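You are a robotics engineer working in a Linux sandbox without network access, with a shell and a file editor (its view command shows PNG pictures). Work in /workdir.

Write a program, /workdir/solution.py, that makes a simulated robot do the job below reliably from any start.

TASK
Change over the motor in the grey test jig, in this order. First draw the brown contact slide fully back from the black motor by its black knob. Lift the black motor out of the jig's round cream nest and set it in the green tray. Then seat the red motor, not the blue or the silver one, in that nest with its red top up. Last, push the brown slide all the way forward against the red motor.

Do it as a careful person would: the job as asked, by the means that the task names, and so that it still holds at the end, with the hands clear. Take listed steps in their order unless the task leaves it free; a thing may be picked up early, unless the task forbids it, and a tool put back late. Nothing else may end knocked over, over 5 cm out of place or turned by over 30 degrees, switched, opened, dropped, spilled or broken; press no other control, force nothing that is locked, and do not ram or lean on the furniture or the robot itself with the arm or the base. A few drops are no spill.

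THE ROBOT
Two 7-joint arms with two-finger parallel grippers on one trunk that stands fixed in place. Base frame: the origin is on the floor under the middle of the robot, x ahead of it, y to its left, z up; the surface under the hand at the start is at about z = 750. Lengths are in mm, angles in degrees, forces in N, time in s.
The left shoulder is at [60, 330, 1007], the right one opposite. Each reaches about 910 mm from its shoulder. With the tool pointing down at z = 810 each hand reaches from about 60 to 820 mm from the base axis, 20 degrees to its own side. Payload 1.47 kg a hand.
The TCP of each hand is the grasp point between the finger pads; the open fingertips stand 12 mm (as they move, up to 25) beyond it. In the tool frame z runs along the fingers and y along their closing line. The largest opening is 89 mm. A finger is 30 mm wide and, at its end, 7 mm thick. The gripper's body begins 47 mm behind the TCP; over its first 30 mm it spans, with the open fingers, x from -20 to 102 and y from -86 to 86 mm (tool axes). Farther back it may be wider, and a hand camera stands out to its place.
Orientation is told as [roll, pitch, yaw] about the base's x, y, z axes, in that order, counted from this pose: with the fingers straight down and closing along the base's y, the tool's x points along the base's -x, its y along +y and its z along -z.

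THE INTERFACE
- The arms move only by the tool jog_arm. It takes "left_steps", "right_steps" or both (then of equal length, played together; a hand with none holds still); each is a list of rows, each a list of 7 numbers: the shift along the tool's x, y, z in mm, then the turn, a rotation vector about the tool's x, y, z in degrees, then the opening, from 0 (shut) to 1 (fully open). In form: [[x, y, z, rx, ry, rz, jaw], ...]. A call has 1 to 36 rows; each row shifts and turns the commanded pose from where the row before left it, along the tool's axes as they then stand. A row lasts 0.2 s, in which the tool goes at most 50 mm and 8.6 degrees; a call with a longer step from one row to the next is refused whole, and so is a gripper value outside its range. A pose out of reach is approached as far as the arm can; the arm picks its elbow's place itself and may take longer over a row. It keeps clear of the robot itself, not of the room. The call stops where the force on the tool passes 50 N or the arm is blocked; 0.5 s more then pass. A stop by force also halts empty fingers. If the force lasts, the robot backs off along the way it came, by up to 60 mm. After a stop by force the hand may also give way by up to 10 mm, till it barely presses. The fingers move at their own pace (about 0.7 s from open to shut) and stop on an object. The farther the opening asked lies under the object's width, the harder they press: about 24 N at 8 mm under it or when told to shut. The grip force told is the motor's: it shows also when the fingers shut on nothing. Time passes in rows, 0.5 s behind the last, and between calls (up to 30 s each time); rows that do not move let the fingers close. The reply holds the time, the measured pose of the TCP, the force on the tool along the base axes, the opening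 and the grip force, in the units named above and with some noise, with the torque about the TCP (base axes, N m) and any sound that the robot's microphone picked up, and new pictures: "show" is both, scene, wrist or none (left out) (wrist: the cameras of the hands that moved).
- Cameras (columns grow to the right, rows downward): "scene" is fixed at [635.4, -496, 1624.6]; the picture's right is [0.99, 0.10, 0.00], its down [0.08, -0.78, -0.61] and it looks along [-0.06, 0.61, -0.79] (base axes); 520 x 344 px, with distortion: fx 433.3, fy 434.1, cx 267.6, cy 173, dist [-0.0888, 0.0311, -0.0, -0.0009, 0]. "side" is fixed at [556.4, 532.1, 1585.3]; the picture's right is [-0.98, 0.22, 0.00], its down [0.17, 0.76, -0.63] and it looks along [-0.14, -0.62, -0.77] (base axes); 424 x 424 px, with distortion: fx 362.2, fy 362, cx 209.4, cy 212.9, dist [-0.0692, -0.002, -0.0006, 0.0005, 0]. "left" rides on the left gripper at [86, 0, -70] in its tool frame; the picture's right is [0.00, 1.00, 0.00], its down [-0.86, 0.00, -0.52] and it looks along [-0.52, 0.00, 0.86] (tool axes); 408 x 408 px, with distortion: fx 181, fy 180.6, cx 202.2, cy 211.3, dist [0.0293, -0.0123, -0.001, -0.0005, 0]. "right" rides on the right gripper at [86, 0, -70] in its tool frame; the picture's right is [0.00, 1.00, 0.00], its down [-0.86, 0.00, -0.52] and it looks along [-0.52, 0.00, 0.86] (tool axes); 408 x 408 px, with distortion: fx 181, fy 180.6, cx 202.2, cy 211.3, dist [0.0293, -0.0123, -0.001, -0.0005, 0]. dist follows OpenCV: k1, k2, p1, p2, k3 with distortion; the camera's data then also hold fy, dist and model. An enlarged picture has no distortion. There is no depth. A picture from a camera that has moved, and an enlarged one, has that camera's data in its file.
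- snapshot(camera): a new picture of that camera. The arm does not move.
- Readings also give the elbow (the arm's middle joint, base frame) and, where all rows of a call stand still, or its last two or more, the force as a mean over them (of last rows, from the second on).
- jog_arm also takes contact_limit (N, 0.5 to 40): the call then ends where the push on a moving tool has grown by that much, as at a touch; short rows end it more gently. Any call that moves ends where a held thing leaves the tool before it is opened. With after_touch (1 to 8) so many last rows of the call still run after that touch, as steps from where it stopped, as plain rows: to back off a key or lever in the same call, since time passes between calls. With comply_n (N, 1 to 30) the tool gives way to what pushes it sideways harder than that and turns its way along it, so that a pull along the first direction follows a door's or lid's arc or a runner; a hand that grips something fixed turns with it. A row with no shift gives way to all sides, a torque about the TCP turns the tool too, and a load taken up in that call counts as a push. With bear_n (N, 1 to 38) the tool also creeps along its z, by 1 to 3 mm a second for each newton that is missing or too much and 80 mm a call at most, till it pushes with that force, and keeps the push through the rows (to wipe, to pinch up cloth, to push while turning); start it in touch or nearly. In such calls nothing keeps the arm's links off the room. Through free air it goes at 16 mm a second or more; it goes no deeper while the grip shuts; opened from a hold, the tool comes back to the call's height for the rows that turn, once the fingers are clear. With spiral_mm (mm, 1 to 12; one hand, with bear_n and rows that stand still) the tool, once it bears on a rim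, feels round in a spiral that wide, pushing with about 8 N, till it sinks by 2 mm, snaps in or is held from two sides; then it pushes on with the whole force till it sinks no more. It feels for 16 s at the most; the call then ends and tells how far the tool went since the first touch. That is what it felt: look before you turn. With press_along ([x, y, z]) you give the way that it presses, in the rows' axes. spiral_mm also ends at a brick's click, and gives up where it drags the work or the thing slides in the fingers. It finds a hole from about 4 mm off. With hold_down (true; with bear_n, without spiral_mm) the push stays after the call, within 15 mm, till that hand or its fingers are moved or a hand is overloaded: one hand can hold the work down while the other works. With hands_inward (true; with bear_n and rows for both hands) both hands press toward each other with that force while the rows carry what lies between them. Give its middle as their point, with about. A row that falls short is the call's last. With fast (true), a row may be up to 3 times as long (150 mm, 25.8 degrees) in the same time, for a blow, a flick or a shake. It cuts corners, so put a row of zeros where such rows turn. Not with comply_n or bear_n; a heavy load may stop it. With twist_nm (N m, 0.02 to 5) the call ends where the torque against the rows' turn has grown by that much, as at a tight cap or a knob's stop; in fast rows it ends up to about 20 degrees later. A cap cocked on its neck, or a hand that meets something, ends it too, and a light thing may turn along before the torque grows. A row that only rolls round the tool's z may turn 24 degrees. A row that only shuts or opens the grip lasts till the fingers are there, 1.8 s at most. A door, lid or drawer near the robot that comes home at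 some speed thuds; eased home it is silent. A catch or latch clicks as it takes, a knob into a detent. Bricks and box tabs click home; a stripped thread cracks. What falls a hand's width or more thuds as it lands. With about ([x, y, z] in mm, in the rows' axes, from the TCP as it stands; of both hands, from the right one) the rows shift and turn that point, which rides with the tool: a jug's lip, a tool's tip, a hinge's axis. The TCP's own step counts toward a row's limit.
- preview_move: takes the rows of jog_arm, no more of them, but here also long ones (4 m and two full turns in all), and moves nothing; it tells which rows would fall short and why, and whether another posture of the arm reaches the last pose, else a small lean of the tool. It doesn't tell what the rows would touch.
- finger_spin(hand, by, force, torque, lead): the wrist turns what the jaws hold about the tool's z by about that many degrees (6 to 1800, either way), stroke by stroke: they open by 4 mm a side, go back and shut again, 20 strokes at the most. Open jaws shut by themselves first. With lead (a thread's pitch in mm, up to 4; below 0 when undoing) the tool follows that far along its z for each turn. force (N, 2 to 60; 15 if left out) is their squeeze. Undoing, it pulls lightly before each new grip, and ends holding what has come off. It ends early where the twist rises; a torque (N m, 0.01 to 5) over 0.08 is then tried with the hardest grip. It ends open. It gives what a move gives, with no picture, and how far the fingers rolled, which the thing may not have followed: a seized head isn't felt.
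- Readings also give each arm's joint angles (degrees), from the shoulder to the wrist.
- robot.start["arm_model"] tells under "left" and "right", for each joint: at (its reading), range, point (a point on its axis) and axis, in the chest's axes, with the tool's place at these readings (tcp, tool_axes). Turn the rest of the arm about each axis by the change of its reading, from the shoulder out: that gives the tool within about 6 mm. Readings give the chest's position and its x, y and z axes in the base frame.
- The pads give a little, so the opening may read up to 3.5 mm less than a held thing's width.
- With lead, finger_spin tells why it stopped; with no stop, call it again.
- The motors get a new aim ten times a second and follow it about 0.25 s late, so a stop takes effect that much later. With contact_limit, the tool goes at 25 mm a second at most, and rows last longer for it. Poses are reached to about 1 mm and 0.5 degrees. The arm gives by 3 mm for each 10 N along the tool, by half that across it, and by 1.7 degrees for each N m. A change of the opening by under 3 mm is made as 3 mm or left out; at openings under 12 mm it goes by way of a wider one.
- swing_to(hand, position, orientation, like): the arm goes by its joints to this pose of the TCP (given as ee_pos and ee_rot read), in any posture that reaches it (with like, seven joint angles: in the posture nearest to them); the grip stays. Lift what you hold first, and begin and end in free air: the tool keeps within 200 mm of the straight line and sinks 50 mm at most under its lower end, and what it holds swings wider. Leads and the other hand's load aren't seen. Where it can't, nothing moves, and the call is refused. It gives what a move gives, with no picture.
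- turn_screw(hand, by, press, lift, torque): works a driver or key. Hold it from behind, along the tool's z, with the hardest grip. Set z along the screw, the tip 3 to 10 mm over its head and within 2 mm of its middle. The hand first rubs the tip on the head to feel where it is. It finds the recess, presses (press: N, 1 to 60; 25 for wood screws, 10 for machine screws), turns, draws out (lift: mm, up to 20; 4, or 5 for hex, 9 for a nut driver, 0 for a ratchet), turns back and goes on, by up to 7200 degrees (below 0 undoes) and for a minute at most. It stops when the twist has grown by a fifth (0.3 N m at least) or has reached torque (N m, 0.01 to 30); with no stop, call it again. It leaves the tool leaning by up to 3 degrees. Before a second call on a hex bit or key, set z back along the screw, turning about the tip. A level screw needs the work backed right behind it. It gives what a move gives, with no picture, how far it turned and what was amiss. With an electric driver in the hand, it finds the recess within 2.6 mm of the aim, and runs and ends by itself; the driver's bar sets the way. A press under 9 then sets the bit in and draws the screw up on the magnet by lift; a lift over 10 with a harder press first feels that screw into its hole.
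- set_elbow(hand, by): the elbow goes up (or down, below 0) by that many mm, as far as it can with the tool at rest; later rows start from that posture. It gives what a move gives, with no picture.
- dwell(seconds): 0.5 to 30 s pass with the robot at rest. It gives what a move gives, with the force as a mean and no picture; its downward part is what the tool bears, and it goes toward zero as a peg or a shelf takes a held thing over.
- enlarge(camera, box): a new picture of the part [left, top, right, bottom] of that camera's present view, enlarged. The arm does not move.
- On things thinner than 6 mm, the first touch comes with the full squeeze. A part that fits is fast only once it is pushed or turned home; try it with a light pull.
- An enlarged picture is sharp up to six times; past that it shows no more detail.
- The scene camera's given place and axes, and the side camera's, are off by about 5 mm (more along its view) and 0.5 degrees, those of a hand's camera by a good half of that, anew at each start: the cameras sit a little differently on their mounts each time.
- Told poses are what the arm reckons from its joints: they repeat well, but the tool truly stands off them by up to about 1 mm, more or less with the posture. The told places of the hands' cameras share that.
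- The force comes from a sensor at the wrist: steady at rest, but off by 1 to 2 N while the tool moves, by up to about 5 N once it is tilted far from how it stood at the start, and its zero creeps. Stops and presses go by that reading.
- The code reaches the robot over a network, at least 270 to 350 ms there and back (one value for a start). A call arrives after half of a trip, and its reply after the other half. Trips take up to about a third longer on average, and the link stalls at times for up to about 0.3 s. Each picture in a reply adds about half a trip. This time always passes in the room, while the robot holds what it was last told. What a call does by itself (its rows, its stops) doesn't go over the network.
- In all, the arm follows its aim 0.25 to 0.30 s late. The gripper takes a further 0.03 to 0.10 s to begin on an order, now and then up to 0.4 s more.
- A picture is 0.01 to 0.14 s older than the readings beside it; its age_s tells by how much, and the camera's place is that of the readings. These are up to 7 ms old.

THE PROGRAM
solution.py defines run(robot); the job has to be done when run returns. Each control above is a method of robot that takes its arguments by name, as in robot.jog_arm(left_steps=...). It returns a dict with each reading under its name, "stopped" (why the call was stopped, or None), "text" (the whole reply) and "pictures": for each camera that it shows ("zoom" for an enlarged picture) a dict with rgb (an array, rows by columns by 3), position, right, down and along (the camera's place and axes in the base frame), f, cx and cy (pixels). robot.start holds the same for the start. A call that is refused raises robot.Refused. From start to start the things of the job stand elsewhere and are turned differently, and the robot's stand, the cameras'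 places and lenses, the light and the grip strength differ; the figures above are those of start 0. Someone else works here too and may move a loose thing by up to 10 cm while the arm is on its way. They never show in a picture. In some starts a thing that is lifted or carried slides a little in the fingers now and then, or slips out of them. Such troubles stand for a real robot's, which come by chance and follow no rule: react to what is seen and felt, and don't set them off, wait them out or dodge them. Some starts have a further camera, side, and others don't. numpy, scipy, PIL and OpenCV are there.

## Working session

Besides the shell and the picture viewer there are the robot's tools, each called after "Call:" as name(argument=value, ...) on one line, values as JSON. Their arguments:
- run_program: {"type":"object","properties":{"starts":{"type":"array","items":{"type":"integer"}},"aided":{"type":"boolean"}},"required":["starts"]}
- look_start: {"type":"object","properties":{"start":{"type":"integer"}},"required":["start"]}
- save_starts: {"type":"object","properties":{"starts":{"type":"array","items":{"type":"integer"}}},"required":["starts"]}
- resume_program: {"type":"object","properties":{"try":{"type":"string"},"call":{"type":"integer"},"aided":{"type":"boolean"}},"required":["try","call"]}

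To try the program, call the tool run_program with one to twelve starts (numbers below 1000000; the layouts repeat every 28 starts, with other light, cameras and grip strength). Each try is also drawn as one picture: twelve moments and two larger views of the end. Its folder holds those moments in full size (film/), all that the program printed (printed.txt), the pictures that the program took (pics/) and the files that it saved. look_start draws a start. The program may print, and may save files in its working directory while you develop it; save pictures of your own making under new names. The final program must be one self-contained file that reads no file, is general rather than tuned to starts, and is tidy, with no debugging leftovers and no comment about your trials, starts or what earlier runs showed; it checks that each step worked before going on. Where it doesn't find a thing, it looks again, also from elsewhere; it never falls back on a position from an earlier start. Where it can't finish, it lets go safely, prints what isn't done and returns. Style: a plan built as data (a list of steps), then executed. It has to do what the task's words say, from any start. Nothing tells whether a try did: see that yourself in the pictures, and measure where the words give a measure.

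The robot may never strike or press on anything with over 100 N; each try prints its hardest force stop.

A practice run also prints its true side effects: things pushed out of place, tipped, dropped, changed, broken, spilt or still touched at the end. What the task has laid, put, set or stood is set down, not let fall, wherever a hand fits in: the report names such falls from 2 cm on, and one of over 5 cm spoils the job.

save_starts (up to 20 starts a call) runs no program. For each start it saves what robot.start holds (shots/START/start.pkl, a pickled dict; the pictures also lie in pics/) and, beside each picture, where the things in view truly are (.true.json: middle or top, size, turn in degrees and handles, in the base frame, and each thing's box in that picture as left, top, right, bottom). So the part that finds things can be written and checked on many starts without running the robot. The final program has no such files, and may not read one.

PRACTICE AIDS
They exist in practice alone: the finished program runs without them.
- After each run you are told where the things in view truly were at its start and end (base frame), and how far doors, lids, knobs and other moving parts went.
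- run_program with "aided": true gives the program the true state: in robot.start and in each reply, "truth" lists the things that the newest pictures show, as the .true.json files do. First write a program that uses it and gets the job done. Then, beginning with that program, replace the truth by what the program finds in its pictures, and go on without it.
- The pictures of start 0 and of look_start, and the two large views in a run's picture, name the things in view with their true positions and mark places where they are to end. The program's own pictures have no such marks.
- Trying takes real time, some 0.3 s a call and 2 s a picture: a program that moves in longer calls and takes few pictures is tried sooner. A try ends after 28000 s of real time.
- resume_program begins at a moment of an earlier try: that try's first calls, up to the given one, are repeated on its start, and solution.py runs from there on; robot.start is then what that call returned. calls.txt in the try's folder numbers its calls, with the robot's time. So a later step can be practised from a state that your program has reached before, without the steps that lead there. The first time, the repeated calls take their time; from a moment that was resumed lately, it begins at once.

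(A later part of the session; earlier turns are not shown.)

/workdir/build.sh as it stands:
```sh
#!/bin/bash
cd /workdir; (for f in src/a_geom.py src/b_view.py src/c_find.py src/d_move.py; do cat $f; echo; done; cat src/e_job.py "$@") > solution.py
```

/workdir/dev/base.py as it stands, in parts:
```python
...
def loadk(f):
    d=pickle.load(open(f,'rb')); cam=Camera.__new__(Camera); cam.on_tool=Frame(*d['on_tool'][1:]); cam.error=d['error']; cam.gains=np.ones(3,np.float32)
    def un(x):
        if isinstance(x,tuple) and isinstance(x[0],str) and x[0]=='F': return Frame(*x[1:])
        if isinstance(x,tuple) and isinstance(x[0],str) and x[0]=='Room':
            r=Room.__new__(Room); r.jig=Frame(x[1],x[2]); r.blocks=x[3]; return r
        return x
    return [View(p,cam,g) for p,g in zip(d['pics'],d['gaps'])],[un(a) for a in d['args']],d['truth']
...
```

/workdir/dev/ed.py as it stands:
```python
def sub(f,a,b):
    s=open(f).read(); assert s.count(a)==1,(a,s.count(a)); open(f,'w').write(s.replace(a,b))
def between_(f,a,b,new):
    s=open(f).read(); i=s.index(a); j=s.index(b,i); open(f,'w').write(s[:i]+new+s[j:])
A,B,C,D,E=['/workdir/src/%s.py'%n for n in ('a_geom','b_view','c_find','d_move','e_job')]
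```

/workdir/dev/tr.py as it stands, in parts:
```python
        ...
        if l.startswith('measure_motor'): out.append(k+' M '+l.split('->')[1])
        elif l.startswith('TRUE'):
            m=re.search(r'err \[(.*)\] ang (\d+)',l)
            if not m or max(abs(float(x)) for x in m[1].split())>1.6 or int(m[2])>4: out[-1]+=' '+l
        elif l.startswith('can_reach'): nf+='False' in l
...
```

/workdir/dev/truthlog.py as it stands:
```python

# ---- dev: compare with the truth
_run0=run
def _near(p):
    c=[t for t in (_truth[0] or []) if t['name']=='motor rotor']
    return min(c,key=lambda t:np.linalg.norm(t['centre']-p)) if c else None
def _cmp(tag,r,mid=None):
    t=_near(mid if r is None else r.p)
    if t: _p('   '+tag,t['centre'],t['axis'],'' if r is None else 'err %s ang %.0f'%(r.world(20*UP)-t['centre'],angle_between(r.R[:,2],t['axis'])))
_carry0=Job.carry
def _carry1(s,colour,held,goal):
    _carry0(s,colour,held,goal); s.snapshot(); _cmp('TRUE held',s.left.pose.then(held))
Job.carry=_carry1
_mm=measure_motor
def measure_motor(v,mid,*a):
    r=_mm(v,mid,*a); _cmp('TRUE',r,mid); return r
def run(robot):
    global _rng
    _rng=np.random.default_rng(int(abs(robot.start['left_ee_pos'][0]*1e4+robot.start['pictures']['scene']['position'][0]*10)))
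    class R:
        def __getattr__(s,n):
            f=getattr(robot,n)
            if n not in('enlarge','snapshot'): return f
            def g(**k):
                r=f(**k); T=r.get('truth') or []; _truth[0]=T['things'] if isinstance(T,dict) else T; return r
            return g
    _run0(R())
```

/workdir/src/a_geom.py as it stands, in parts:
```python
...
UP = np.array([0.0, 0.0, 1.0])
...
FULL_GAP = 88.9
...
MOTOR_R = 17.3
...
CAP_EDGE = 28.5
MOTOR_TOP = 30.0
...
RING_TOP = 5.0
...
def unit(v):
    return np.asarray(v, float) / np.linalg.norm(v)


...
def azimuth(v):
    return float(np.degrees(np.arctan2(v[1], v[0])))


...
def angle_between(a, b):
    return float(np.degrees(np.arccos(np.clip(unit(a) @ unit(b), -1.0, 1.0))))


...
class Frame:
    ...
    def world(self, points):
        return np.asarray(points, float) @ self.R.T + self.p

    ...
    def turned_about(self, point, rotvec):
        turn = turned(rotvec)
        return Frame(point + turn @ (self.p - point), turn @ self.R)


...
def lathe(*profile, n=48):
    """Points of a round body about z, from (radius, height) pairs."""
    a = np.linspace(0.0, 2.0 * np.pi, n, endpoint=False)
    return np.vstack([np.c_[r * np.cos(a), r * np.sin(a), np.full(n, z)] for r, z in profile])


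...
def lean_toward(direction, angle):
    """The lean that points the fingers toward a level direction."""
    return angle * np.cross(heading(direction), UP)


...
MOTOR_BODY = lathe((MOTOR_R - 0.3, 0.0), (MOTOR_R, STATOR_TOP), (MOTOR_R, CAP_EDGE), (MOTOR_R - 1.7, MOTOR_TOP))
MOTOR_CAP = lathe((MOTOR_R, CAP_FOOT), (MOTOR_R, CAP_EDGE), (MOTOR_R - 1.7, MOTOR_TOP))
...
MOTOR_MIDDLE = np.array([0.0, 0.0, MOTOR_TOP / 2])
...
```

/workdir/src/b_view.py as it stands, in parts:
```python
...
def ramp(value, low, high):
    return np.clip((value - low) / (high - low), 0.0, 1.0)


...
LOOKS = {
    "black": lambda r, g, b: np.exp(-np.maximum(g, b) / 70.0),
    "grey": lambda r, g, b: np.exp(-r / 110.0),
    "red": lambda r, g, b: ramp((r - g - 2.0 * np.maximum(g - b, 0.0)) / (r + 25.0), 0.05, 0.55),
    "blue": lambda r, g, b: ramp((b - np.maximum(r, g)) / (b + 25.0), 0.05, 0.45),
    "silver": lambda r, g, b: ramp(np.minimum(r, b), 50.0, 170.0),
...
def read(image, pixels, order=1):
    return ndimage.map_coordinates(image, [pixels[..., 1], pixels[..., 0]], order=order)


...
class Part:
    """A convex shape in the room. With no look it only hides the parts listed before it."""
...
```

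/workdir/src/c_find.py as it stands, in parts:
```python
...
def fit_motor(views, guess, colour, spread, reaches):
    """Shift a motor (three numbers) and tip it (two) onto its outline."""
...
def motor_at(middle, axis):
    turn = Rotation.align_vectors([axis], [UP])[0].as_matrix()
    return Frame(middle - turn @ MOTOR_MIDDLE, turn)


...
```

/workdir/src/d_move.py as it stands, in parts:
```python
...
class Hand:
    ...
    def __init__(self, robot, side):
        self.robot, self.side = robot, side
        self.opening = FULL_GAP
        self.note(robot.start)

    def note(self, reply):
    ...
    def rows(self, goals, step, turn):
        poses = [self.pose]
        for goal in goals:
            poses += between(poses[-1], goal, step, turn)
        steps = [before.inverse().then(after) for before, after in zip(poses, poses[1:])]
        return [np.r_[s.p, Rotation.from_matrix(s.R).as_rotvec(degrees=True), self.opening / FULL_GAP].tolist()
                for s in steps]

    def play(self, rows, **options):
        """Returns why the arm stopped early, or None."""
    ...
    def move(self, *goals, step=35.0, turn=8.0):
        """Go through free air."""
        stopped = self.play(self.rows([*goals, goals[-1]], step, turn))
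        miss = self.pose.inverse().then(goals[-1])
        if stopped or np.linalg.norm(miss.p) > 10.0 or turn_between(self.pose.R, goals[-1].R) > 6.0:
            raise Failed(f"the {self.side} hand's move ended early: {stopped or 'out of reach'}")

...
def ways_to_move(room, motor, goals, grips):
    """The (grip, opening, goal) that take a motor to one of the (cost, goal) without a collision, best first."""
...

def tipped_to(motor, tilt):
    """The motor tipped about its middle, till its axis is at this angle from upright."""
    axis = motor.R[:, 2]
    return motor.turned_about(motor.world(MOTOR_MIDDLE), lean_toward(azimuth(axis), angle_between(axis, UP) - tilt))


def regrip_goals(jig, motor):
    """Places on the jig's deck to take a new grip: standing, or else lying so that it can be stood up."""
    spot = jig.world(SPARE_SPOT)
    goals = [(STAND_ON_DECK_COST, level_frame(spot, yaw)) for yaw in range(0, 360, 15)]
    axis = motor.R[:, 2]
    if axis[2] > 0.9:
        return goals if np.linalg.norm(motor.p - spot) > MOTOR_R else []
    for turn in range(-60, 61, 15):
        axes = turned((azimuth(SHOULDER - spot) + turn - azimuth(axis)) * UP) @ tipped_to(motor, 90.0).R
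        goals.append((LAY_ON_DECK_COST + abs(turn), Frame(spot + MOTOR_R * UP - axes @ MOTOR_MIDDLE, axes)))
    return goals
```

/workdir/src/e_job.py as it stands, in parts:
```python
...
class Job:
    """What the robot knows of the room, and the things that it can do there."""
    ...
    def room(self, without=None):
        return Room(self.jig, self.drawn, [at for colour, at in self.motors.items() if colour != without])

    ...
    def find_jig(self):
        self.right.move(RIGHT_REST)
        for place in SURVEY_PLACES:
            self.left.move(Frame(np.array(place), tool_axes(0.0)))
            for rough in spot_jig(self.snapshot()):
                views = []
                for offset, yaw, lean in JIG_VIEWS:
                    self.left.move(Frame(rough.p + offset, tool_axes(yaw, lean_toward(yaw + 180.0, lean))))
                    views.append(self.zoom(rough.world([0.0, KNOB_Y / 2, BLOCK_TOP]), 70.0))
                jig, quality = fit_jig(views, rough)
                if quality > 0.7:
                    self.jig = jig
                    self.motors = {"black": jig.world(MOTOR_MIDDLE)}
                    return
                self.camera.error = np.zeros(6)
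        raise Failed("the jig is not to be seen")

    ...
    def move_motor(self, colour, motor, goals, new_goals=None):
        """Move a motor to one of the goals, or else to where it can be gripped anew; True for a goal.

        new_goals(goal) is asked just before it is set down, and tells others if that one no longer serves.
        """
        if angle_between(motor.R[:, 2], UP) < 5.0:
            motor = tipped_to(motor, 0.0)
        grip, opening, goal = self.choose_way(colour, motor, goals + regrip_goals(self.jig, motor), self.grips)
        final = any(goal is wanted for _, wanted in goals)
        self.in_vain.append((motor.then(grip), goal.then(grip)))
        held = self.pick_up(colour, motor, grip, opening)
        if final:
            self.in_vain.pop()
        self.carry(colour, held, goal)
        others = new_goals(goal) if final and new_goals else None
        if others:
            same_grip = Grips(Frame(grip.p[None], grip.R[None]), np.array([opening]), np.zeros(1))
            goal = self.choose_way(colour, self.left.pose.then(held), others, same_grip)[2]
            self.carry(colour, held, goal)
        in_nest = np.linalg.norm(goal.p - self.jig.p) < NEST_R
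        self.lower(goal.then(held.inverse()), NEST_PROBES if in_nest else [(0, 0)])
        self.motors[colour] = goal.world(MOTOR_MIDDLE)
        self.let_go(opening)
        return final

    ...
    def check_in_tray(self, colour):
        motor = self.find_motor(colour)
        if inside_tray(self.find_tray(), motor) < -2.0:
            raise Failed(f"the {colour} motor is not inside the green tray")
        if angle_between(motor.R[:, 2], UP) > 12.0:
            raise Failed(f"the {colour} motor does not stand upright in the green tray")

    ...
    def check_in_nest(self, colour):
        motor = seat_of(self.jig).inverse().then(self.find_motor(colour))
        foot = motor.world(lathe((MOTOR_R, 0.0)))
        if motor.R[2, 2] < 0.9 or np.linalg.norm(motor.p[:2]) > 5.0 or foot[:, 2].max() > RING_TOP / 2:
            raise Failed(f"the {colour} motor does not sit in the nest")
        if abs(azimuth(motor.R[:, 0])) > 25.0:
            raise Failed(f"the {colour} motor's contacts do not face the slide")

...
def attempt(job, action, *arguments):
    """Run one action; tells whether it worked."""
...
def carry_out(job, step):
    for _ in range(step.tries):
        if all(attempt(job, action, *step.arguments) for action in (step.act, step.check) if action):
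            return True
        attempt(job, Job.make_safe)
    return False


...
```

View /workdir/dev/m.png

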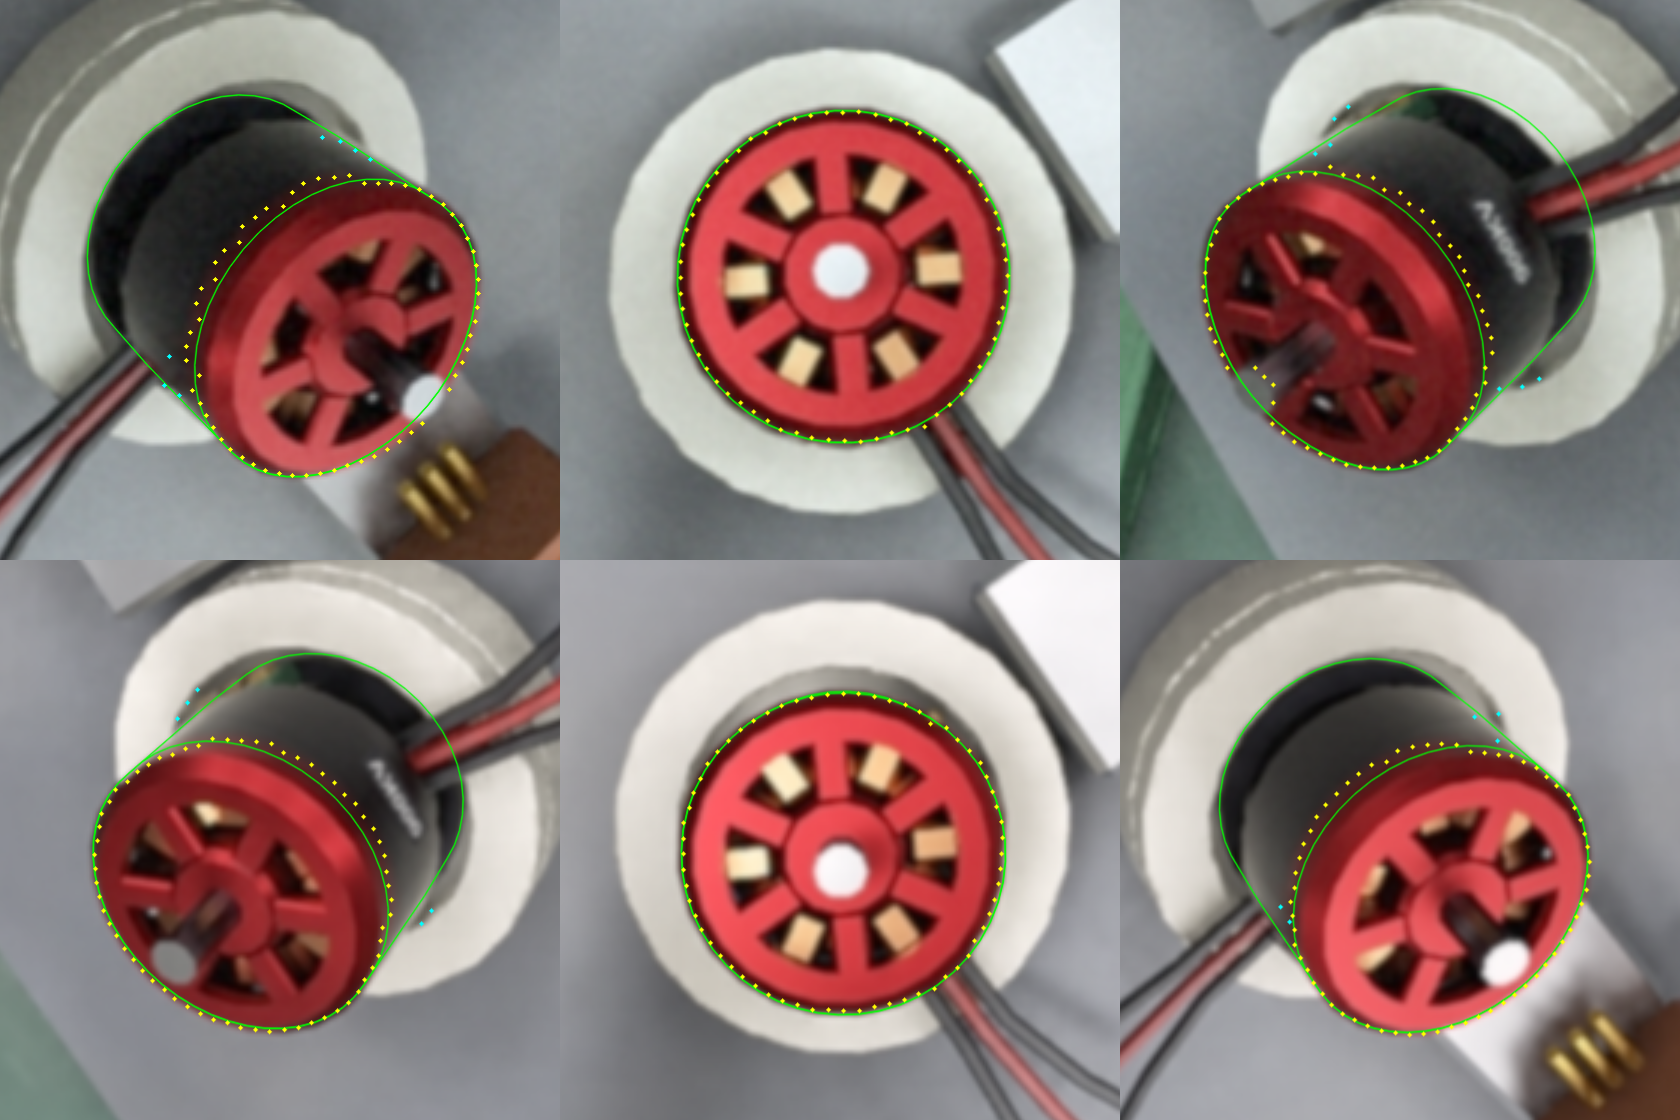

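```bash
cd /workdir && cat > dev/p16.py <<'E'
exec(open('/workdir/dev/base.py').read())
D=[]
for f in sorted(glob.glob('runs/01[01]*/k*measure_motor*')):
    V,(mid,col),T=loadk(f)
    c=[t for t in T if t['name']=='motor rotor']
    if col!='red' or not c: continue
    t=min(c,key=lambda t:np.linalg.norm(t['centre']-mid)); ax=unit(t['axis']); m=motor_at(t['centre']-5*ax,ax)
    if np.linalg.norm(m.world(MOTOR_MIDDLE)-mid)>25: continue
    kind=f[5:8]+('nest' if ax[2]>.995 and m.p[2]>790 else 'up' if ax[2]>.995 else 'rim' if m.p[2]>795 and ax[2]>.9 else 'tilt')
    D.append((kind,V,m))
from collections import Counter; print(Counter(d[0] for d in D))
def parts(motor,colour,above=-np.inf): return [Part(motor.world(MOTOR_BODY),'black',above),Part(motor.world(MOTOR_CAP),'cap')]
motor_parts=parts
L={'old':LOOKS['red'],'r60':lambda r,g,b:ramp((r-g)/(r+60),.1,.5),'r120':lambda r,g,b:ramp((r-g)/(r+120),.05,.35),'lin60':lambda r,g,b:ramp(r-g,10,60),'lin90':lambda r,g,b:ramp(r-g,10,90),'rel':lambda r,g,b:ramp(r-1.2*g,10,70),'hi':lambda r,g,b:ramp((r-g)/(r+25),.2,.6)}
for name,foot in [*product(L,(26,25)),('old',24)]:
    LOOKS['cap']=L[name]; MOTOR_CAP=lathe((MOTOR_R,foot),(MOTOR_R,CAP_EDGE),(MOTOR_R-1.7,MOTOR_TOP)); R={}
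    for kind,V,m in D:
        for v in V: v.looks.pop('cap',0)
        r,q=fit_motor(V,m if 'tilt' in kind else motor_at(m.world(MOTOR_MIDDLE),UP),'red',[8,8,5,6,6],(7,4,2,1.5,1.5)); R.setdefault(kind,[]).append((angle_between(r.R[:,2],m.R[:,2]),(r.world(20*UP)-m.world(20*UP))[2],q))
    print('%5s'%name,foot,' | '.join('%s %.1f/%.1f z%.1f q%.2f'%(k,*[f(np.array(v)[:,i]) for f,i in ((np.mean,0),(np.max,0),(np.mean,1),(np.min,2))]) for k,v in sorted(R.items())))
E
python dev/p16.py
```

```text
Counter({'010tilt': 20, '010nest': 10, '011rim': 10, '010up': 7, '011up': 5, '011nest': 5})
  old 26 010nest 4.6/5.5 z0.0 q0.93 | 010tilt 1.7/4.3 z-0.5 q0.55 | 010up 1.3/1.7 z-0.3 q1.00 | 011nest 5.3/5.6 z-0.9 q0.92 | 011rim 3.3/4.9 z-0.8 q0.90 | 011up 0.5/0.8 z0.2 q1.00
  old 25 010nest 5.9/7.0 z0.1 q0.92 | 010tilt 3.0/5.4 z-0.5 q0.56 | 010up 2.8/3.6 z-0.0 q0.99 | 011nest 3.8/4.2 z-0.6 q0.91 | 011rim 2.3/3.3 z-0.6 q0.88 | 011up 1.8/2.0 z0.6 q0.97
  r60 26 010nest 4.4/5.8 z-0.3 q0.91 | 010tilt 2.6/4.4 z-0.6 q0.59 | 010up 2.5/3.0 z-0.4 q0.98 | 011nest 4.2/5.0 z-0.7 q0.94 | 011rim 3.1/4.2 z-0.8 q0.92 | 011up 1.4/1.6 z0.2 q0.96
  r60 25 010nest 5.5/7.0 z-0.1 q0.90 | 010tilt 4.7/7.0 z-0.8 q0.57 | 010up 4.2/5.3 z-0.2 q0.97 | 011nest 2.7/3.3 z-0.7 q0.92 | 011rim 2.0/2.8 z-0.6 q0.88 | 011up 2.9/3.3 z0.5 q0.92
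 r120 26 010nest 4.2/5.7 z-0.3 q0.93 | 010tilt 3.2/5.8 z-0.7 q0.60 | 010up 2.6/3.2 z-0.3 q0.96 | 011nest 3.9/4.7 z-0.5 q0.93 | 011rim 2.5/3.3 z-0.3 q0.89 | 011up 1.5/1.8 z0.3 q0.93
 r120 25 010nest 5.1/6.8 z-0.2 q0.91 | 010tilt 5.2/7.9 z-0.8 q0.58 | 010up 4.4/5.5 z-0.1 q0.95 | 011nest 3.5/5.3 z-0.2 q0.88 | 011rim 2.6/4.6 z-0.3 q0.89 | 011up 3.0/3.5 z0.5 q0.88
lin60 26 010nest 1.7/3.8 z-0.6 q0.92 | 010tilt 4.8/8.0 z-0.9 q0.56 | 010up 3.0/3.8 z-0.2 q0.93 | 011nest 2.0/3.2 z-0.1 q0.84 | 011rim 2.3/3.0 z-0.2 q0.91 | 011up 1.8/2.2 z0.4 q0.90
lin60 25 010nest 3.0/5.8 z-0.2 q0.91 | 010tilt 5.6/8.0 z-0.9 q0.56 | 010up 4.8/5.8 z-0.1 q0.89 | 011nest 3.3/4.9 z-0.0 q0.85 | 011rim 2.7/5.1 z0.1 q0.87 | 011up 3.3/3.7 z0.6 q0.81
lin90 26 010nest 4.0/15.3 z-0.7 q0.81 | 010tilt 5.2/8.3 z-1.1 q0.57 | 010up 4.9/11.3 z-0.4 q0.74 | 011nest 2.9/4.1 z0.1 q0.72 | 011rim 2.5/4.0 z-0.2 q0.83 | 011up 2.5/3.0 z0.2 q0.83
lin90 25 010nest 4.9/8.6 z-0.5 q0.80 | 010tilt 5.5/8.0 z-1.2 q0.54 | 010up 6.6/12.5 z-0.4 q0.74 | 011nest 4.8/5.8 z0.3 q0.67 | 011rim 3.1/6.1 z0.0 q0.75 | 011up 4.5/4.8 z0.3 q0.73
  rel 26 010nest 3.9/6.8 z-0.5 q0.88 | 010tilt 5.2/8.0 z-1.1 q0.56 | 010up 3.8/5.6 z-0.4 q0.89 | 011nest 2.7/4.0 z-0.1 q0.78 | 011rim 2.5/4.0 z-0.3 q0.85 | 011up 2.2/2.7 z0.3 q0.89
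  rel 25 010nest 5.5/8.6 z-0.3 q0.82 | 010tilt 5.1/8.1 z-1.2 q0.50 | 010up 5.5/7.1 z-0.3 q0.85 | 011nest 4.4/6.0 z0.1 q0.73 | 011rim 3.2/6.0 z-0.1 q0.83 | 011up 4.1/4.4 z0.4 q0.81
   hi 26 010nest 4.7/5.7 z-0.1 q0.93 | 010tilt 2.5/4.3 z-0.6 q0.53 | 010up 2.1/3.1 z-0.4 q0.99 | 011nest 4.1/4.5 z-1.0 q0.92 | 011rim 3.1/3.8 z-0.9 q0.91 | 011up 1.1/1.3 z0.2 q0.97
   hi 25 010nest 5.8/7.2 z-0.1 q0.89 | 010tilt 4.4/7.0 z-0.7 q0.57 | 010up 3.8/5.1 z-0.2 q0.97 | 011nest 2.1/2.7 z-0.7 q0.92 | 011rim 1.7/2.1 z-0.7 q0.86 | 011up 2.6/3.0 z0.5 q0.94
  old 24 010nest 7.5/8.8 z0.2 q0.85 | 010tilt 4.9/8.1 z-0.5 q0.59 | 010up 4.7/6.2 z0.3 q0.96 | 011nest 1.0/1.6 z-0.3 q0.86 | 011rim 0.8/1.2 z-0.4 q0.84 | 011up 3.3/3.7 z0.8 q0.94
```

```bash
cd /workdir && cat > dev/p17.py <<'E'
exec(open('/workdir/dev/base.py').read())
import re
for d in sorted(sum((glob.glob('runs/'+a) for a in sys.argv[1:]),[])):
    J=np.array(re.search(r'fit_jig .*-> \(<\[(.*?)\]',open(d+'/trace.txt').read())[1].split(),float); o=[]
    for f in sorted(glob.glob(d+'/k*measure_motor*')):
        V,(mid,col),T=loadk(f)
        if np.linalg.norm(mid-J-15*UP)>8: continue
        m=measure_motor(V,mid,col); o.append('%s z%.1f top%.1f t%.1f'%(col,(m.world(MOTOR_MIDDLE)-J)[2]-15,(m.world(28*UP)-J)[2]-28,angle_between(m.R[:,2],UP)))
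    print(d[5:],J,' | '.join(o))
E
python dev/p17.py '011*'
```

```text
011_start201 [515.1 -30.1 796.7] black z0.0 top0.0 t1.3 | red z4.0 top3.7 t10.8 | red z4.0 top3.8 t10.2 | red z-0.3 top-0.4 t4.4
011_start202 [565.2  19.5 796.8] black z0.0 top0.0 t2.3
011_start300 [615.2 -30.1 796.6] black z0.4 top0.4 t0.9 | red z2.4 top2.3 t7.3 | red z2.3 top2.2 t7.3 | red z-0.7 top-0.8 t5.6
011_start301 [564.7 -29.8 796.7] black z-0.2 top-0.2 t0.9 | red z2.7 top2.4 t11.0 | red z2.6 top2.4 t11.0 | red z-0.8 top-0.9 t5.6
011_start302 [514.2 -30.6 797. ] black z-0.4 top-0.4 t2.1 | red z1.9 top1.8 t9.5 | red z1.9 top1.7 t9.8 | red z-1.1 top-1.2 t5.2
011_start303 [565.1 -30.3 797. ] black z0.1 top0.1 t1.2 | red z2.5 top2.2 t11.9 | red z2.3 top2.1 t11.5 | red z-0.6 top-0.6 t5.5
```

```bash
cd /workdir && python - <<'E'
exec(open('dev/ed.py').read())
sub(E,'''        foot = motor.world(lathe((MOTOR_R, 0.0)))
        if motor.R[2, 2] < 0.9 or np.linalg.norm(motor.p[:2]) > 5.0 or foot[:, 2].max() > RING_TOP / 2:
''','''        *aside, rise = motor.world(MOTOR_MIDDLE) - MOTOR_MIDDLE
        if rise > 0.9 or np.hypot(*aside) > 5.0 or tilt_of(motor) > 8.5:
''')
sub(E,'if angle_between(motor.R[:, 2], UP) < 5.0:','if tilt_of(motor) < 5.0:')
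sub(E,'''        if angle_between(motor.R[:, 2], UP) > 12.0:
''','''        ways_to_right_it = ways_to_move(self.room(colour), motor, regrip_goals(self.jig, motor), self.grips)
        if tilt_of(motor) > 12.0 and any(ways_to_right_it):
''')
between_(D,'def tipped_to','def regrip_goals','''def tilt_of(motor):
    return angle_between(motor.R[:, 2], UP)


def tipped_to(motor, tilt):
    """The motor tipped about its middle, till its axis is at this angle from upright."""
    return motor.turned_about(motor.world(MOTOR_MIDDLE), lean_toward(azimuth(motor.R[:, 2]), tilt_of(motor) - tilt))


''')
sub(E,'''        attempt(job, Job.make_safe)
    return False
''','''        attempt(job, Job.make_safe)
    return step.check is not None and attempt(job, step.check, *step.arguments)
''')
sub(E,'if quality > 0.7:','if quality > 0.65:')
sub(D,'''        self.opening = FULL_GAP
''','''        self.opening = FULL_GAP
        self.guard = {}
''')
sub(D,'''        """Go through free air."""
        stopped = self.play(self.rows([*goals, goals[-1]], step, turn))
''','''        """Go through free air; a hand that has once met something there goes by touch from then on."""
        stopped = self.play(self.rows([*goals, goals[-1]], step, turn), **self.guard)
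        if stopped and "force" in stopped:
            self.guard = {"contact_limit": 15.0}
''')
s=open('dev/tr.py').read()
s=s.replace("""        elif l.startswith('TRUE'):""","""        elif l.startswith('TRUE'):
            l=l.replace('.0,',',').replace('.0]',']')""").replace('>1.6 or int(m[2])>4','>2.5 or int(m[2])>6')
open('dev/tr.py','w').write(s)
E
./build.sh dev/trace.py dev/truthlog.py dev/h2.py; python -c "import solution"
```

```text
(no output)
```

Call:
run_program(starts=[202,203,310,319], aided=true)

```text
start 202: the program ran to its end; ended at 479 s after 214 calls; force stops 0; side effects: none; picture: runs/012_start202/film.png
truly, at the start (base frame, mm): run test jig contact slide middle [565.0, -30.0, 815.0], slid to 36.0 (shut 0.0, open 36.0); nutless brushless motor middle [546.0, 20.0, 802.0], turned -90.0 degrees; tested motor tray top [846.0, -9.0, 754.0], turned -26.0 degrees; nutless brushless motor middle [416.0, 185.0, 758.0], turned -96.0 degrees; run test jig nest top [565.0, 20.0, 797.0], turned -90.0 degrees; run test jig throttle dial middle [460.0, -140.0, 798.0], turned to 0.0 degrees (shut 0.0, open 150.0); motor rotor middle [565.0, 20.0, 817.0], turned to 0.0 degrees (shut 0.0, open 360.0); spare test lead middle [767.0, -210.0, 1117.0], turned -90.0 degrees; spare test lead middle [767.0, -240.0, 1107.0], turned -90.0 degrees; motor rotor middle [435.0, 183.0, 774.0], turned to 0.0 degrees (shut 0.0, open 360.0); clip lead middle [362.0, -320.0, 725.0]; spare test lead middle [767.0, -270.0, 1097.0], turned -90.0 degrees; clip lead middle [371.0, -332.0, 726.0]; clip lead middle [382.0, -347.0, 729.0]; spare test lead middle [767.0, -300.0, 1087.0], turned -90.0 degrees; untested motor tray middle [460.0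, 212.0, 757.0], turned -90.0 degrees
truly, at the end (base frame, mm): run test jig contact slide middle [565.0, -30.0, 815.0], slid to 36.0 (shut 0.0, open 36.0); nutless brushless motor middle [819.0, -12.0, 759.0], turned -44.0 degrees; tested motor tray top [846.0, -9.0, 754.0], turned -26.0 degrees; nutless brushless motor middle [547.0, 20.0, 802.0], turned -91.0 degrees; run test jig nest top [565.0, 20.0, 797.0], turned -90.0 degrees; untested motor tray middle [460.0, 212.0, 757.0], turned -90.0 degrees; motor rotor middle [522.0, 242.0, 774.0], turned to -0.0 degrees (shut 0.0, open 360.0); motor rotor middle [524.0, 179.0, 774.0], turned to -0.0 degrees (shut 0.0, open 360.0); nutless brushless motor middle [503.0, 242.0, 758.0], turned -91.0 degrees; nutless brushless motor middle [505.0, 177.0, 758.0], turned -85.0 degrees; clip lead middle [382.0, -347.0, 729.0]; clip lead middle [371.0, -332.0, 726.0]; motor tray pack middle [508.0, 450.0, 715.0], turned -90.0 degrees; motor rotor middle [566.0, 19.0, 817.0], turned to -50.3 degrees (shut 0.0, open 360.0); clip lead middle [362.0, -320.0, 725.0]; run test jig throttle dial middle [460.0, -140.0, 798.0], turned to 0.0 degrees (shut 0.0, open 150.0)
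truly, parts that move: run test jig contact slide slides from 0 (shut) to 36 (open) mm: 36 at the start, -0 to 36 on the way, 36 at the end; run test jig throttle dial turns from 0 (shut) to 150 (open) degrees: 0 at the start, 0 to 0 on the way, 0 at the end; motor rotor turns from 0 (shut) to 360 (open) degrees: 0 at the start, 0 to 0.8 on the way, 0.8 at the end; motor rotor turns from 0 (shut) to 360 (open) degrees: 0 at the start, 0 to 0 on the way, 0 at the end; motor rotor turns from 0 (shut) to 360 (open) degrees: 0 at the start, 0 to 0 on the way, -0 at the end; motor rotor turns from 0 (shut) to 360 (open) degrees: 0 at the start, 0 to 0 on the way, -0 at the end; motor rotor turns from 0 (shut) to 360 (open) degrees: 0.8 at the start, 0.8 to 0.8 on the way, 0.8 at the end; motor rotor turns from 0 (shut) to 360 (open) degrees: 0.8 at the start, 0.8 to 0.8 on the way, 0.8 at the end
Done: find the jig
Done: draw the slide back
  practice drop edge
Done: set the black motor in the green tray
  practice drop edge
  practice drop tilt
Done: seat the red motor in the nest
Done: push the slide forward
Done: take the hands clear

start 203: the program ran to its end; ended at 380 s after 174 calls; force stops 0; side effects: none; picture: runs/012_start203/film.png
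truly, at the start (base frame, mm): run test jig contact slide middle [565.0, -30.0, 815.0], slid to 36.0 (shut 0.0, open 36.0); nutless brushless motor middle [546.0, 20.0, 802.0], turned -90.0 degrees; tested motor tray top [835.0, 175.0, 754.0], turned 0.0 degrees; nutless brushless motor middle [416.0, 185.0, 758.0], turned -96.0 degrees; run test jig nest top [565.0, 20.0, 797.0], turned -90.0 degrees; run test jig throttle dial middle [460.0, -140.0, 798.0], turned to 0.0 degrees (shut 0.0, open 150.0); motor rotor middle [435.0, 183.0, 774.0], turned to 0.0 degrees (shut 0.0, open 360.0); motor rotor middle [522.0, 242.0, 774.0], turned to 0.0 degrees (shut 0.0, open 360.0); motor rotor middle [524.0, 179.0, 774.0], turned to 0.0 degrees (shut 0.0, open 360.0); untested motor tray middle [460.0, 212.0, 757.0], turned -90.0 degrees; nutless brushless motor middle [503.0, 242.0, 758.0], turned -91.0 degrees; nutless brushless motor middle [505.0, 177.0, 758.0], turned -85.0 degrees; motor rotor middle [565.0, 20.0, 817.0], turned to 0.0 degrees (shut 0.0, open 360.0); motor tray pack middle [508.0, 450.0, 715.0], turned -90.0 degrees; clip lead middle [362.0, -320.0, 725.0]; spare test lead middle [767.0, -210.0, 1117.0], turned -90.0 degrees
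truly, at the end (base frame, mm): run test jig contact slide middle [565.0, -30.0, 815.0], slid to 36.0 (shut 0.0, open 36.0); nutless brushless motor middle [821.0, 169.0, 759.0], turned -72.0 degrees; tested motor tray top [835.0, 175.0, 754.0], turned 0.0 degrees; nutless brushless motor middle [547.0, 20.0, 802.0], turned -90.0 degrees; run test jig nest top [565.0, 20.0, 797.0], turned -90.0 degrees; untested motor tray middle [460.0, 212.0, 757.0], turned -90.0 degrees; motor rotor middle [522.0, 242.0, 774.0], turned to -0.0 degrees (shut 0.0, open 360.0); motor rotor middle [524.0, 179.0, 774.0], turned to -0.0 degrees (shut 0.0, open 360.0); nutless brushless motor middle [503.0, 242.0, 758.0], turned -91.0 degrees; nutless brushless motor middle [505.0, 177.0, 758.0], turned -84.0 degrees; clip lead middle [382.0, -347.0, 729.0]; clip lead middle [371.0, -332.0, 726.0]; motor rotor middle [566.0, 20.0, 817.0], turned to -5.5 degrees (shut 0.0, open 360.0); motor tray pack middle [508.0, 450.0, 715.0], turned -90.0 degrees; clip lead middle [362.0, -320.0, 725.0]; run test jig throttle dial middle [460.0, -140.0, 798.0], turned to 0.0 degrees (shut 0.0, open 150.0)
truly, parts that move: run test jig contact slide slides from 0 (shut) to 36 (open) mm: 36 at the start, -0 to 36 on the way, 36 at the end; run test jig throttle dial turns from 0 (shut) to 150 (open) degrees: 0 at the start, 0 to 0 on the way, 0 at the end; motor rotor turns from 0 (shut) to 360 (open) degrees: 0 at the start, 0 to 0 on the way, 0 at the end; motor rotor turns from 0 (shut) to 360 (open) degrees: 0 at the start, 0 to 0 on the way, -0 at the end; motor rotor turns from 0 (shut) to 360 (open) degrees: 0 at the start, 0 to 0 on the way, -0 at the end; motor rotor turns from 0 (shut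) to 360 (open) degrees: 0 at the start, 0 to 0 on the way, 0 at the end; motor rotor turns from 0 (shut) to 360 (open) degrees: 3.1 at the start, 3.1 to 3.1 on the way, 3.1 at the end; motor rotor turns from 0 (shut) to 360 (open) degrees: 3.1 at the start, 3.1 to 3.1 on the way, 3.1 at the end
Done: find the jig
Done: draw the slide back
  practice drop edge
Done: set the black motor in the green tray
  practice drop edge
Done: seat the red motor in the nest
Done: push the slide forward
Done: take the hands clear

start 310: the program ran to its end; ended at 1293 s after 585 calls; force stops 0; side effects: none; picture: runs/012_start310/film.png
truly, at the start (base frame, mm): run test jig contact slide middle [565.0, -80.0, 815.0], slid to 36.0 (shut 0.0, open 36.0); nutless brushless motor middle [546.0, -30.0, 802.0], turned -90.0 degrees; tested motor tray top [792.0, -50.0, 754.0], turned 77.0 degrees; nutless brushless motor middle [416.0, 135.0, 758.0], turned -96.0 degrees; run test jig nest top [565.0, -30.0, 797.0], turned -90.0 degrees; motor rotor middle [435.0, 133.0, 774.0], turned to 0.0 degrees (shut 0.0, open 360.0); motor rotor middle [522.0, 192.0, 774.0], turned to 0.0 degrees (shut 0.0, open 360.0); motor rotor middle [524.0, 129.0, 774.0], turned to 0.0 degrees (shut 0.0, open 360.0); untested motor tray middle [460.0, 162.0, 757.0], turned -90.0 degrees; nutless brushless motor middle [503.0, 192.0, 758.0], turned -91.0 degrees; nutless brushless motor middle [505.0, 127.0, 758.0], turned -85.0 degrees; run test jig throttle dial middle [460.0, -190.0, 798.0], turned to 0.0 degrees (shut 0.0, open 150.0); motor rotor middle [565.0, -30.0, 817.0], turned to 0.0 degrees (shut 0.0, open 360.0); motor tray pack middle [508.0, 400.0, 715.0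], turned -90.0 degrees; spare test lead middle [767.0, -260.0, 1117.0], turned -90.0 degrees; spare test lead middle [767.0, -290.0, 1107.0], turned -90.0 degrees
truly, at the end (base frame, mm): run test jig contact slide middle [565.0, -116.0, 815.0], slid to -0.0 (shut 0.0, open 36.0); nutless brushless motor middle [788.0, -67.0, 759.0], turned -20.0 degrees; tested motor tray top [794.0, -51.0, 754.0], turned 78.0 degrees; nutless brushless motor middle [503.0, 78.0, 772.0], turned -93.0 degrees; run test jig nest top [565.0, -30.0, 797.0], turned -90.0 degrees; motor rotor middle [523.0, 191.0, 774.0], turned to -0.0 degrees (shut 0.0, open 360.0); untested motor tray middle [461.0, 161.0, 757.0], turned -89.0 degrees; nutless brushless motor middle [504.0, 191.0, 758.0], turned -90.0 degrees; motor rotor middle [525.0, 128.0, 774.0], turned to -0.0 degrees (shut 0.0, open 360.0); nutless brushless motor middle [507.0, 126.0, 758.0], turned -84.0 degrees; motor rotor middle [525.0, 86.0, 781.0], turned to -7.0 degrees (shut 0.0, open 360.0); motor tray pack middle [508.0, 400.0, 715.0], turned -90.0 degrees; clip lead middle [382.0, -397.0, 729.0]; clip lead middle [371.0, -382.0, 726.0]; clip lead middle [362.0, -370.0, 725.0]; run test jig throttle dial middle [460.0, -190.0, 798.0], turned to 0.0 degrees (shut 0.0, open 150.0)
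truly, parts that move: run test jig contact slide slides from 0 (shut) to 36 (open) mm: 36 at the start, -0 to 36 on the way, -0 at the end; motor rotor turns from 0 (shut) to 360 (open) degrees: 0 at the start, 0 to 0 on the way, 0 at the end; motor rotor turns from 0 (shut) to 360 (open) degrees: 0 at the start, 0 to 0 on the way, -0 at the end; motor rotor turns from 0 (shut) to 360 (open) degrees: 0 at the start, 0 to 0 on the way, -0 at the end; run test jig throttle dial turns from 0 (shut) to 150 (open) degrees: 0 at the start, 0 to 0 on the way, 0 at the end; motor rotor turns from 0 (shut) to 360 (open) degrees: 0 at the start, 0 to 0 on the way, 0 at the end; motor rotor turns from 0 (shut) to 360 (open) degrees: 0 at the start, 0 to 0 on the way, 0 at the end; motor rotor turns from 0 (shut) to 360 (open) degrees: 0.1 at the start, 0.1 to 0.1 on the way, 0.1 at the end
Done: find the jig
Done: draw the slide back
  practice drop tilt
  practice drop any
  practice drop edge
Done: set the black motor in the green tray
  practice drop edge
  the fingers met something beside the red motor
  the left hand's move ended early: stopped in row 8 (left hand): the held thing left the tool; the commanded pose is now the measured one
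  the fingers met something beside the red motor
  the left hand's move ended early: stopped in row 10 (left hand): the held thing left the tool; the commanded pose is now the measured one
  practice drop edge
  the fingers met something beside the red motor
  the red motor is not to be seen
  the red motor is no longer where it was
  the red motor is no longer where it was
  the red motor is no longer where it was
  the red motor does not sit in the nest
Not done: seat the red motor in the nest; push the slide forward; take the hands clear

start 319: the program ran to its end; ended at 1687 s after 787 calls; force stops 0; side effects: none; picture: runs/012_start319/film.png
truly, at the start (base frame, mm): run test jig contact slide middle [615.0, -80.0, 815.0], slid to 36.0 (shut 0.0, open 36.0); nutless brushless motor middle [596.0, -30.0, 802.0], turned -90.0 degrees; tested motor tray top [841.0, -58.0, 754.0], turned -20.0 degrees; nutless brushless motor middle [466.0, 135.0, 758.0], turned -96.0 degrees; run test jig nest top [615.0, -30.0, 797.0], turned -90.0 degrees; run test jig throttle dial middle [510.0, -190.0, 798.0], turned to 0.0 degrees (shut 0.0, open 150.0); motor rotor middle [485.0, 133.0, 774.0], turned to 0.0 degrees (shut 0.0, open 360.0); clip lead middle [412.0, -370.0, 725.0]; clip lead middle [421.0, -382.0, 726.0]; untested motor tray middle [510.0, 162.0, 757.0], turned -90.0 degrees; clip lead middle [432.0, -397.0, 729.0]; motor rotor middle [615.0, -30.0, 817.0], turned to 0.0 degrees (shut 0.0, open 360.0); motor rotor middle [572.0, 192.0, 774.0], turned to 0.0 degrees (shut 0.0, open 360.0); motor rotor middle [574.0, 129.0, 774.0], turned to 0.0 degrees (shut 0.0, open 360.0); nutless brushless motor middle [553.0, 192.0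, 758.0], turned -91.0 degrees; nutless brushless motor middle [555.0, 127.0, 758.0], turned -85.0 degrees
truly, at the end (base frame, mm): run test jig contact slide middle [615.0, -80.0, 815.0], slid to 36.0 (shut 0.0, open 36.0); nutless brushless motor middle [813.0, -31.0, 759.0], turned -41.0 degrees; tested motor tray top [843.0, -59.0, 754.0], turned -20.0 degrees; nutless brushless motor middle [596.0, -30.0, 802.0], turned -92.0 degrees; run test jig nest top [615.0, -30.0, 797.0], turned -90.0 degrees; untested motor tray middle [510.0, 161.0, 757.0], turned -90.0 degrees; motor rotor middle [572.0, 192.0, 774.0], turned to 0.0 degrees (shut 0.0, open 360.0); nutless brushless motor middle [553.0, 192.0, 758.0], turned -90.0 degrees; motor rotor middle [574.0, 129.0, 774.0], turned to -0.0 degrees (shut 0.0, open 360.0); nutless brushless motor middle [555.0, 127.0, 758.0], turned -84.0 degrees; motor tray pack middle [558.0, 400.0, 715.0], turned -90.0 degrees; clip lead middle [412.0, -370.0, 725.0]; clip lead middle [421.0, -382.0, 726.0]; clip lead middle [432.0, -397.0, 729.0]; run test jig throttle dial middle [510.0, -190.0, 798.0], turned to 0.0 degrees (shut 0.0, open 150.0); motor rotor middle [615.0, -31.0, 817.0], turned to 4.1 degrees (shut 0.0, open 360.0)
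truly, parts that move: run test jig contact slide slides from 0 (shut) to 36 (open) mm: 36 at the start, -0 to 36 on the way, 36 at the end; run test jig throttle dial turns from 0 (shut) to 150 (open) degrees: 0 at the start, 0 to 0 on the way, 0 at the end; motor rotor turns from 0 (shut) to 360 (open) degrees: 0 at the start, 0 to 0 on the way, 0 at the end; motor rotor turns from 0 (shut) to 360 (open) degrees: 0 at the start, 0 to 0 on the way, -0 at the end; motor rotor turns from 0 (shut) to 360 (open) degrees: 0 at the start, 0 to 0 on the way, 0 at the end; motor rotor turns from 0 (shut) to 360 (open) degrees: 0 at the start, 0 to 0 on the way, -0 at the end; motor rotor turns from 0 (shut) to 360 (open) degrees: 0 at the start, 0 to 4 on the way, 4 at the end; motor rotor turns from 0 (shut) to 360 (open) degrees: 0 at the start, 0 to 0 on the way, 0 at the end
Done: find the jig
Done: draw the slide back
  practice drop edge
  the hand cannot get at the black motor and its place
  the hand cannot get at the black motor and its place
  the black motor is no longer where it was
  the black motor is no longer where it was
  practice drop edge
Done: set the black motor in the green tray
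  practice drop edge
Done: seat the red motor in the nest
Done: push the slide forward
Done: take the hands clear
```

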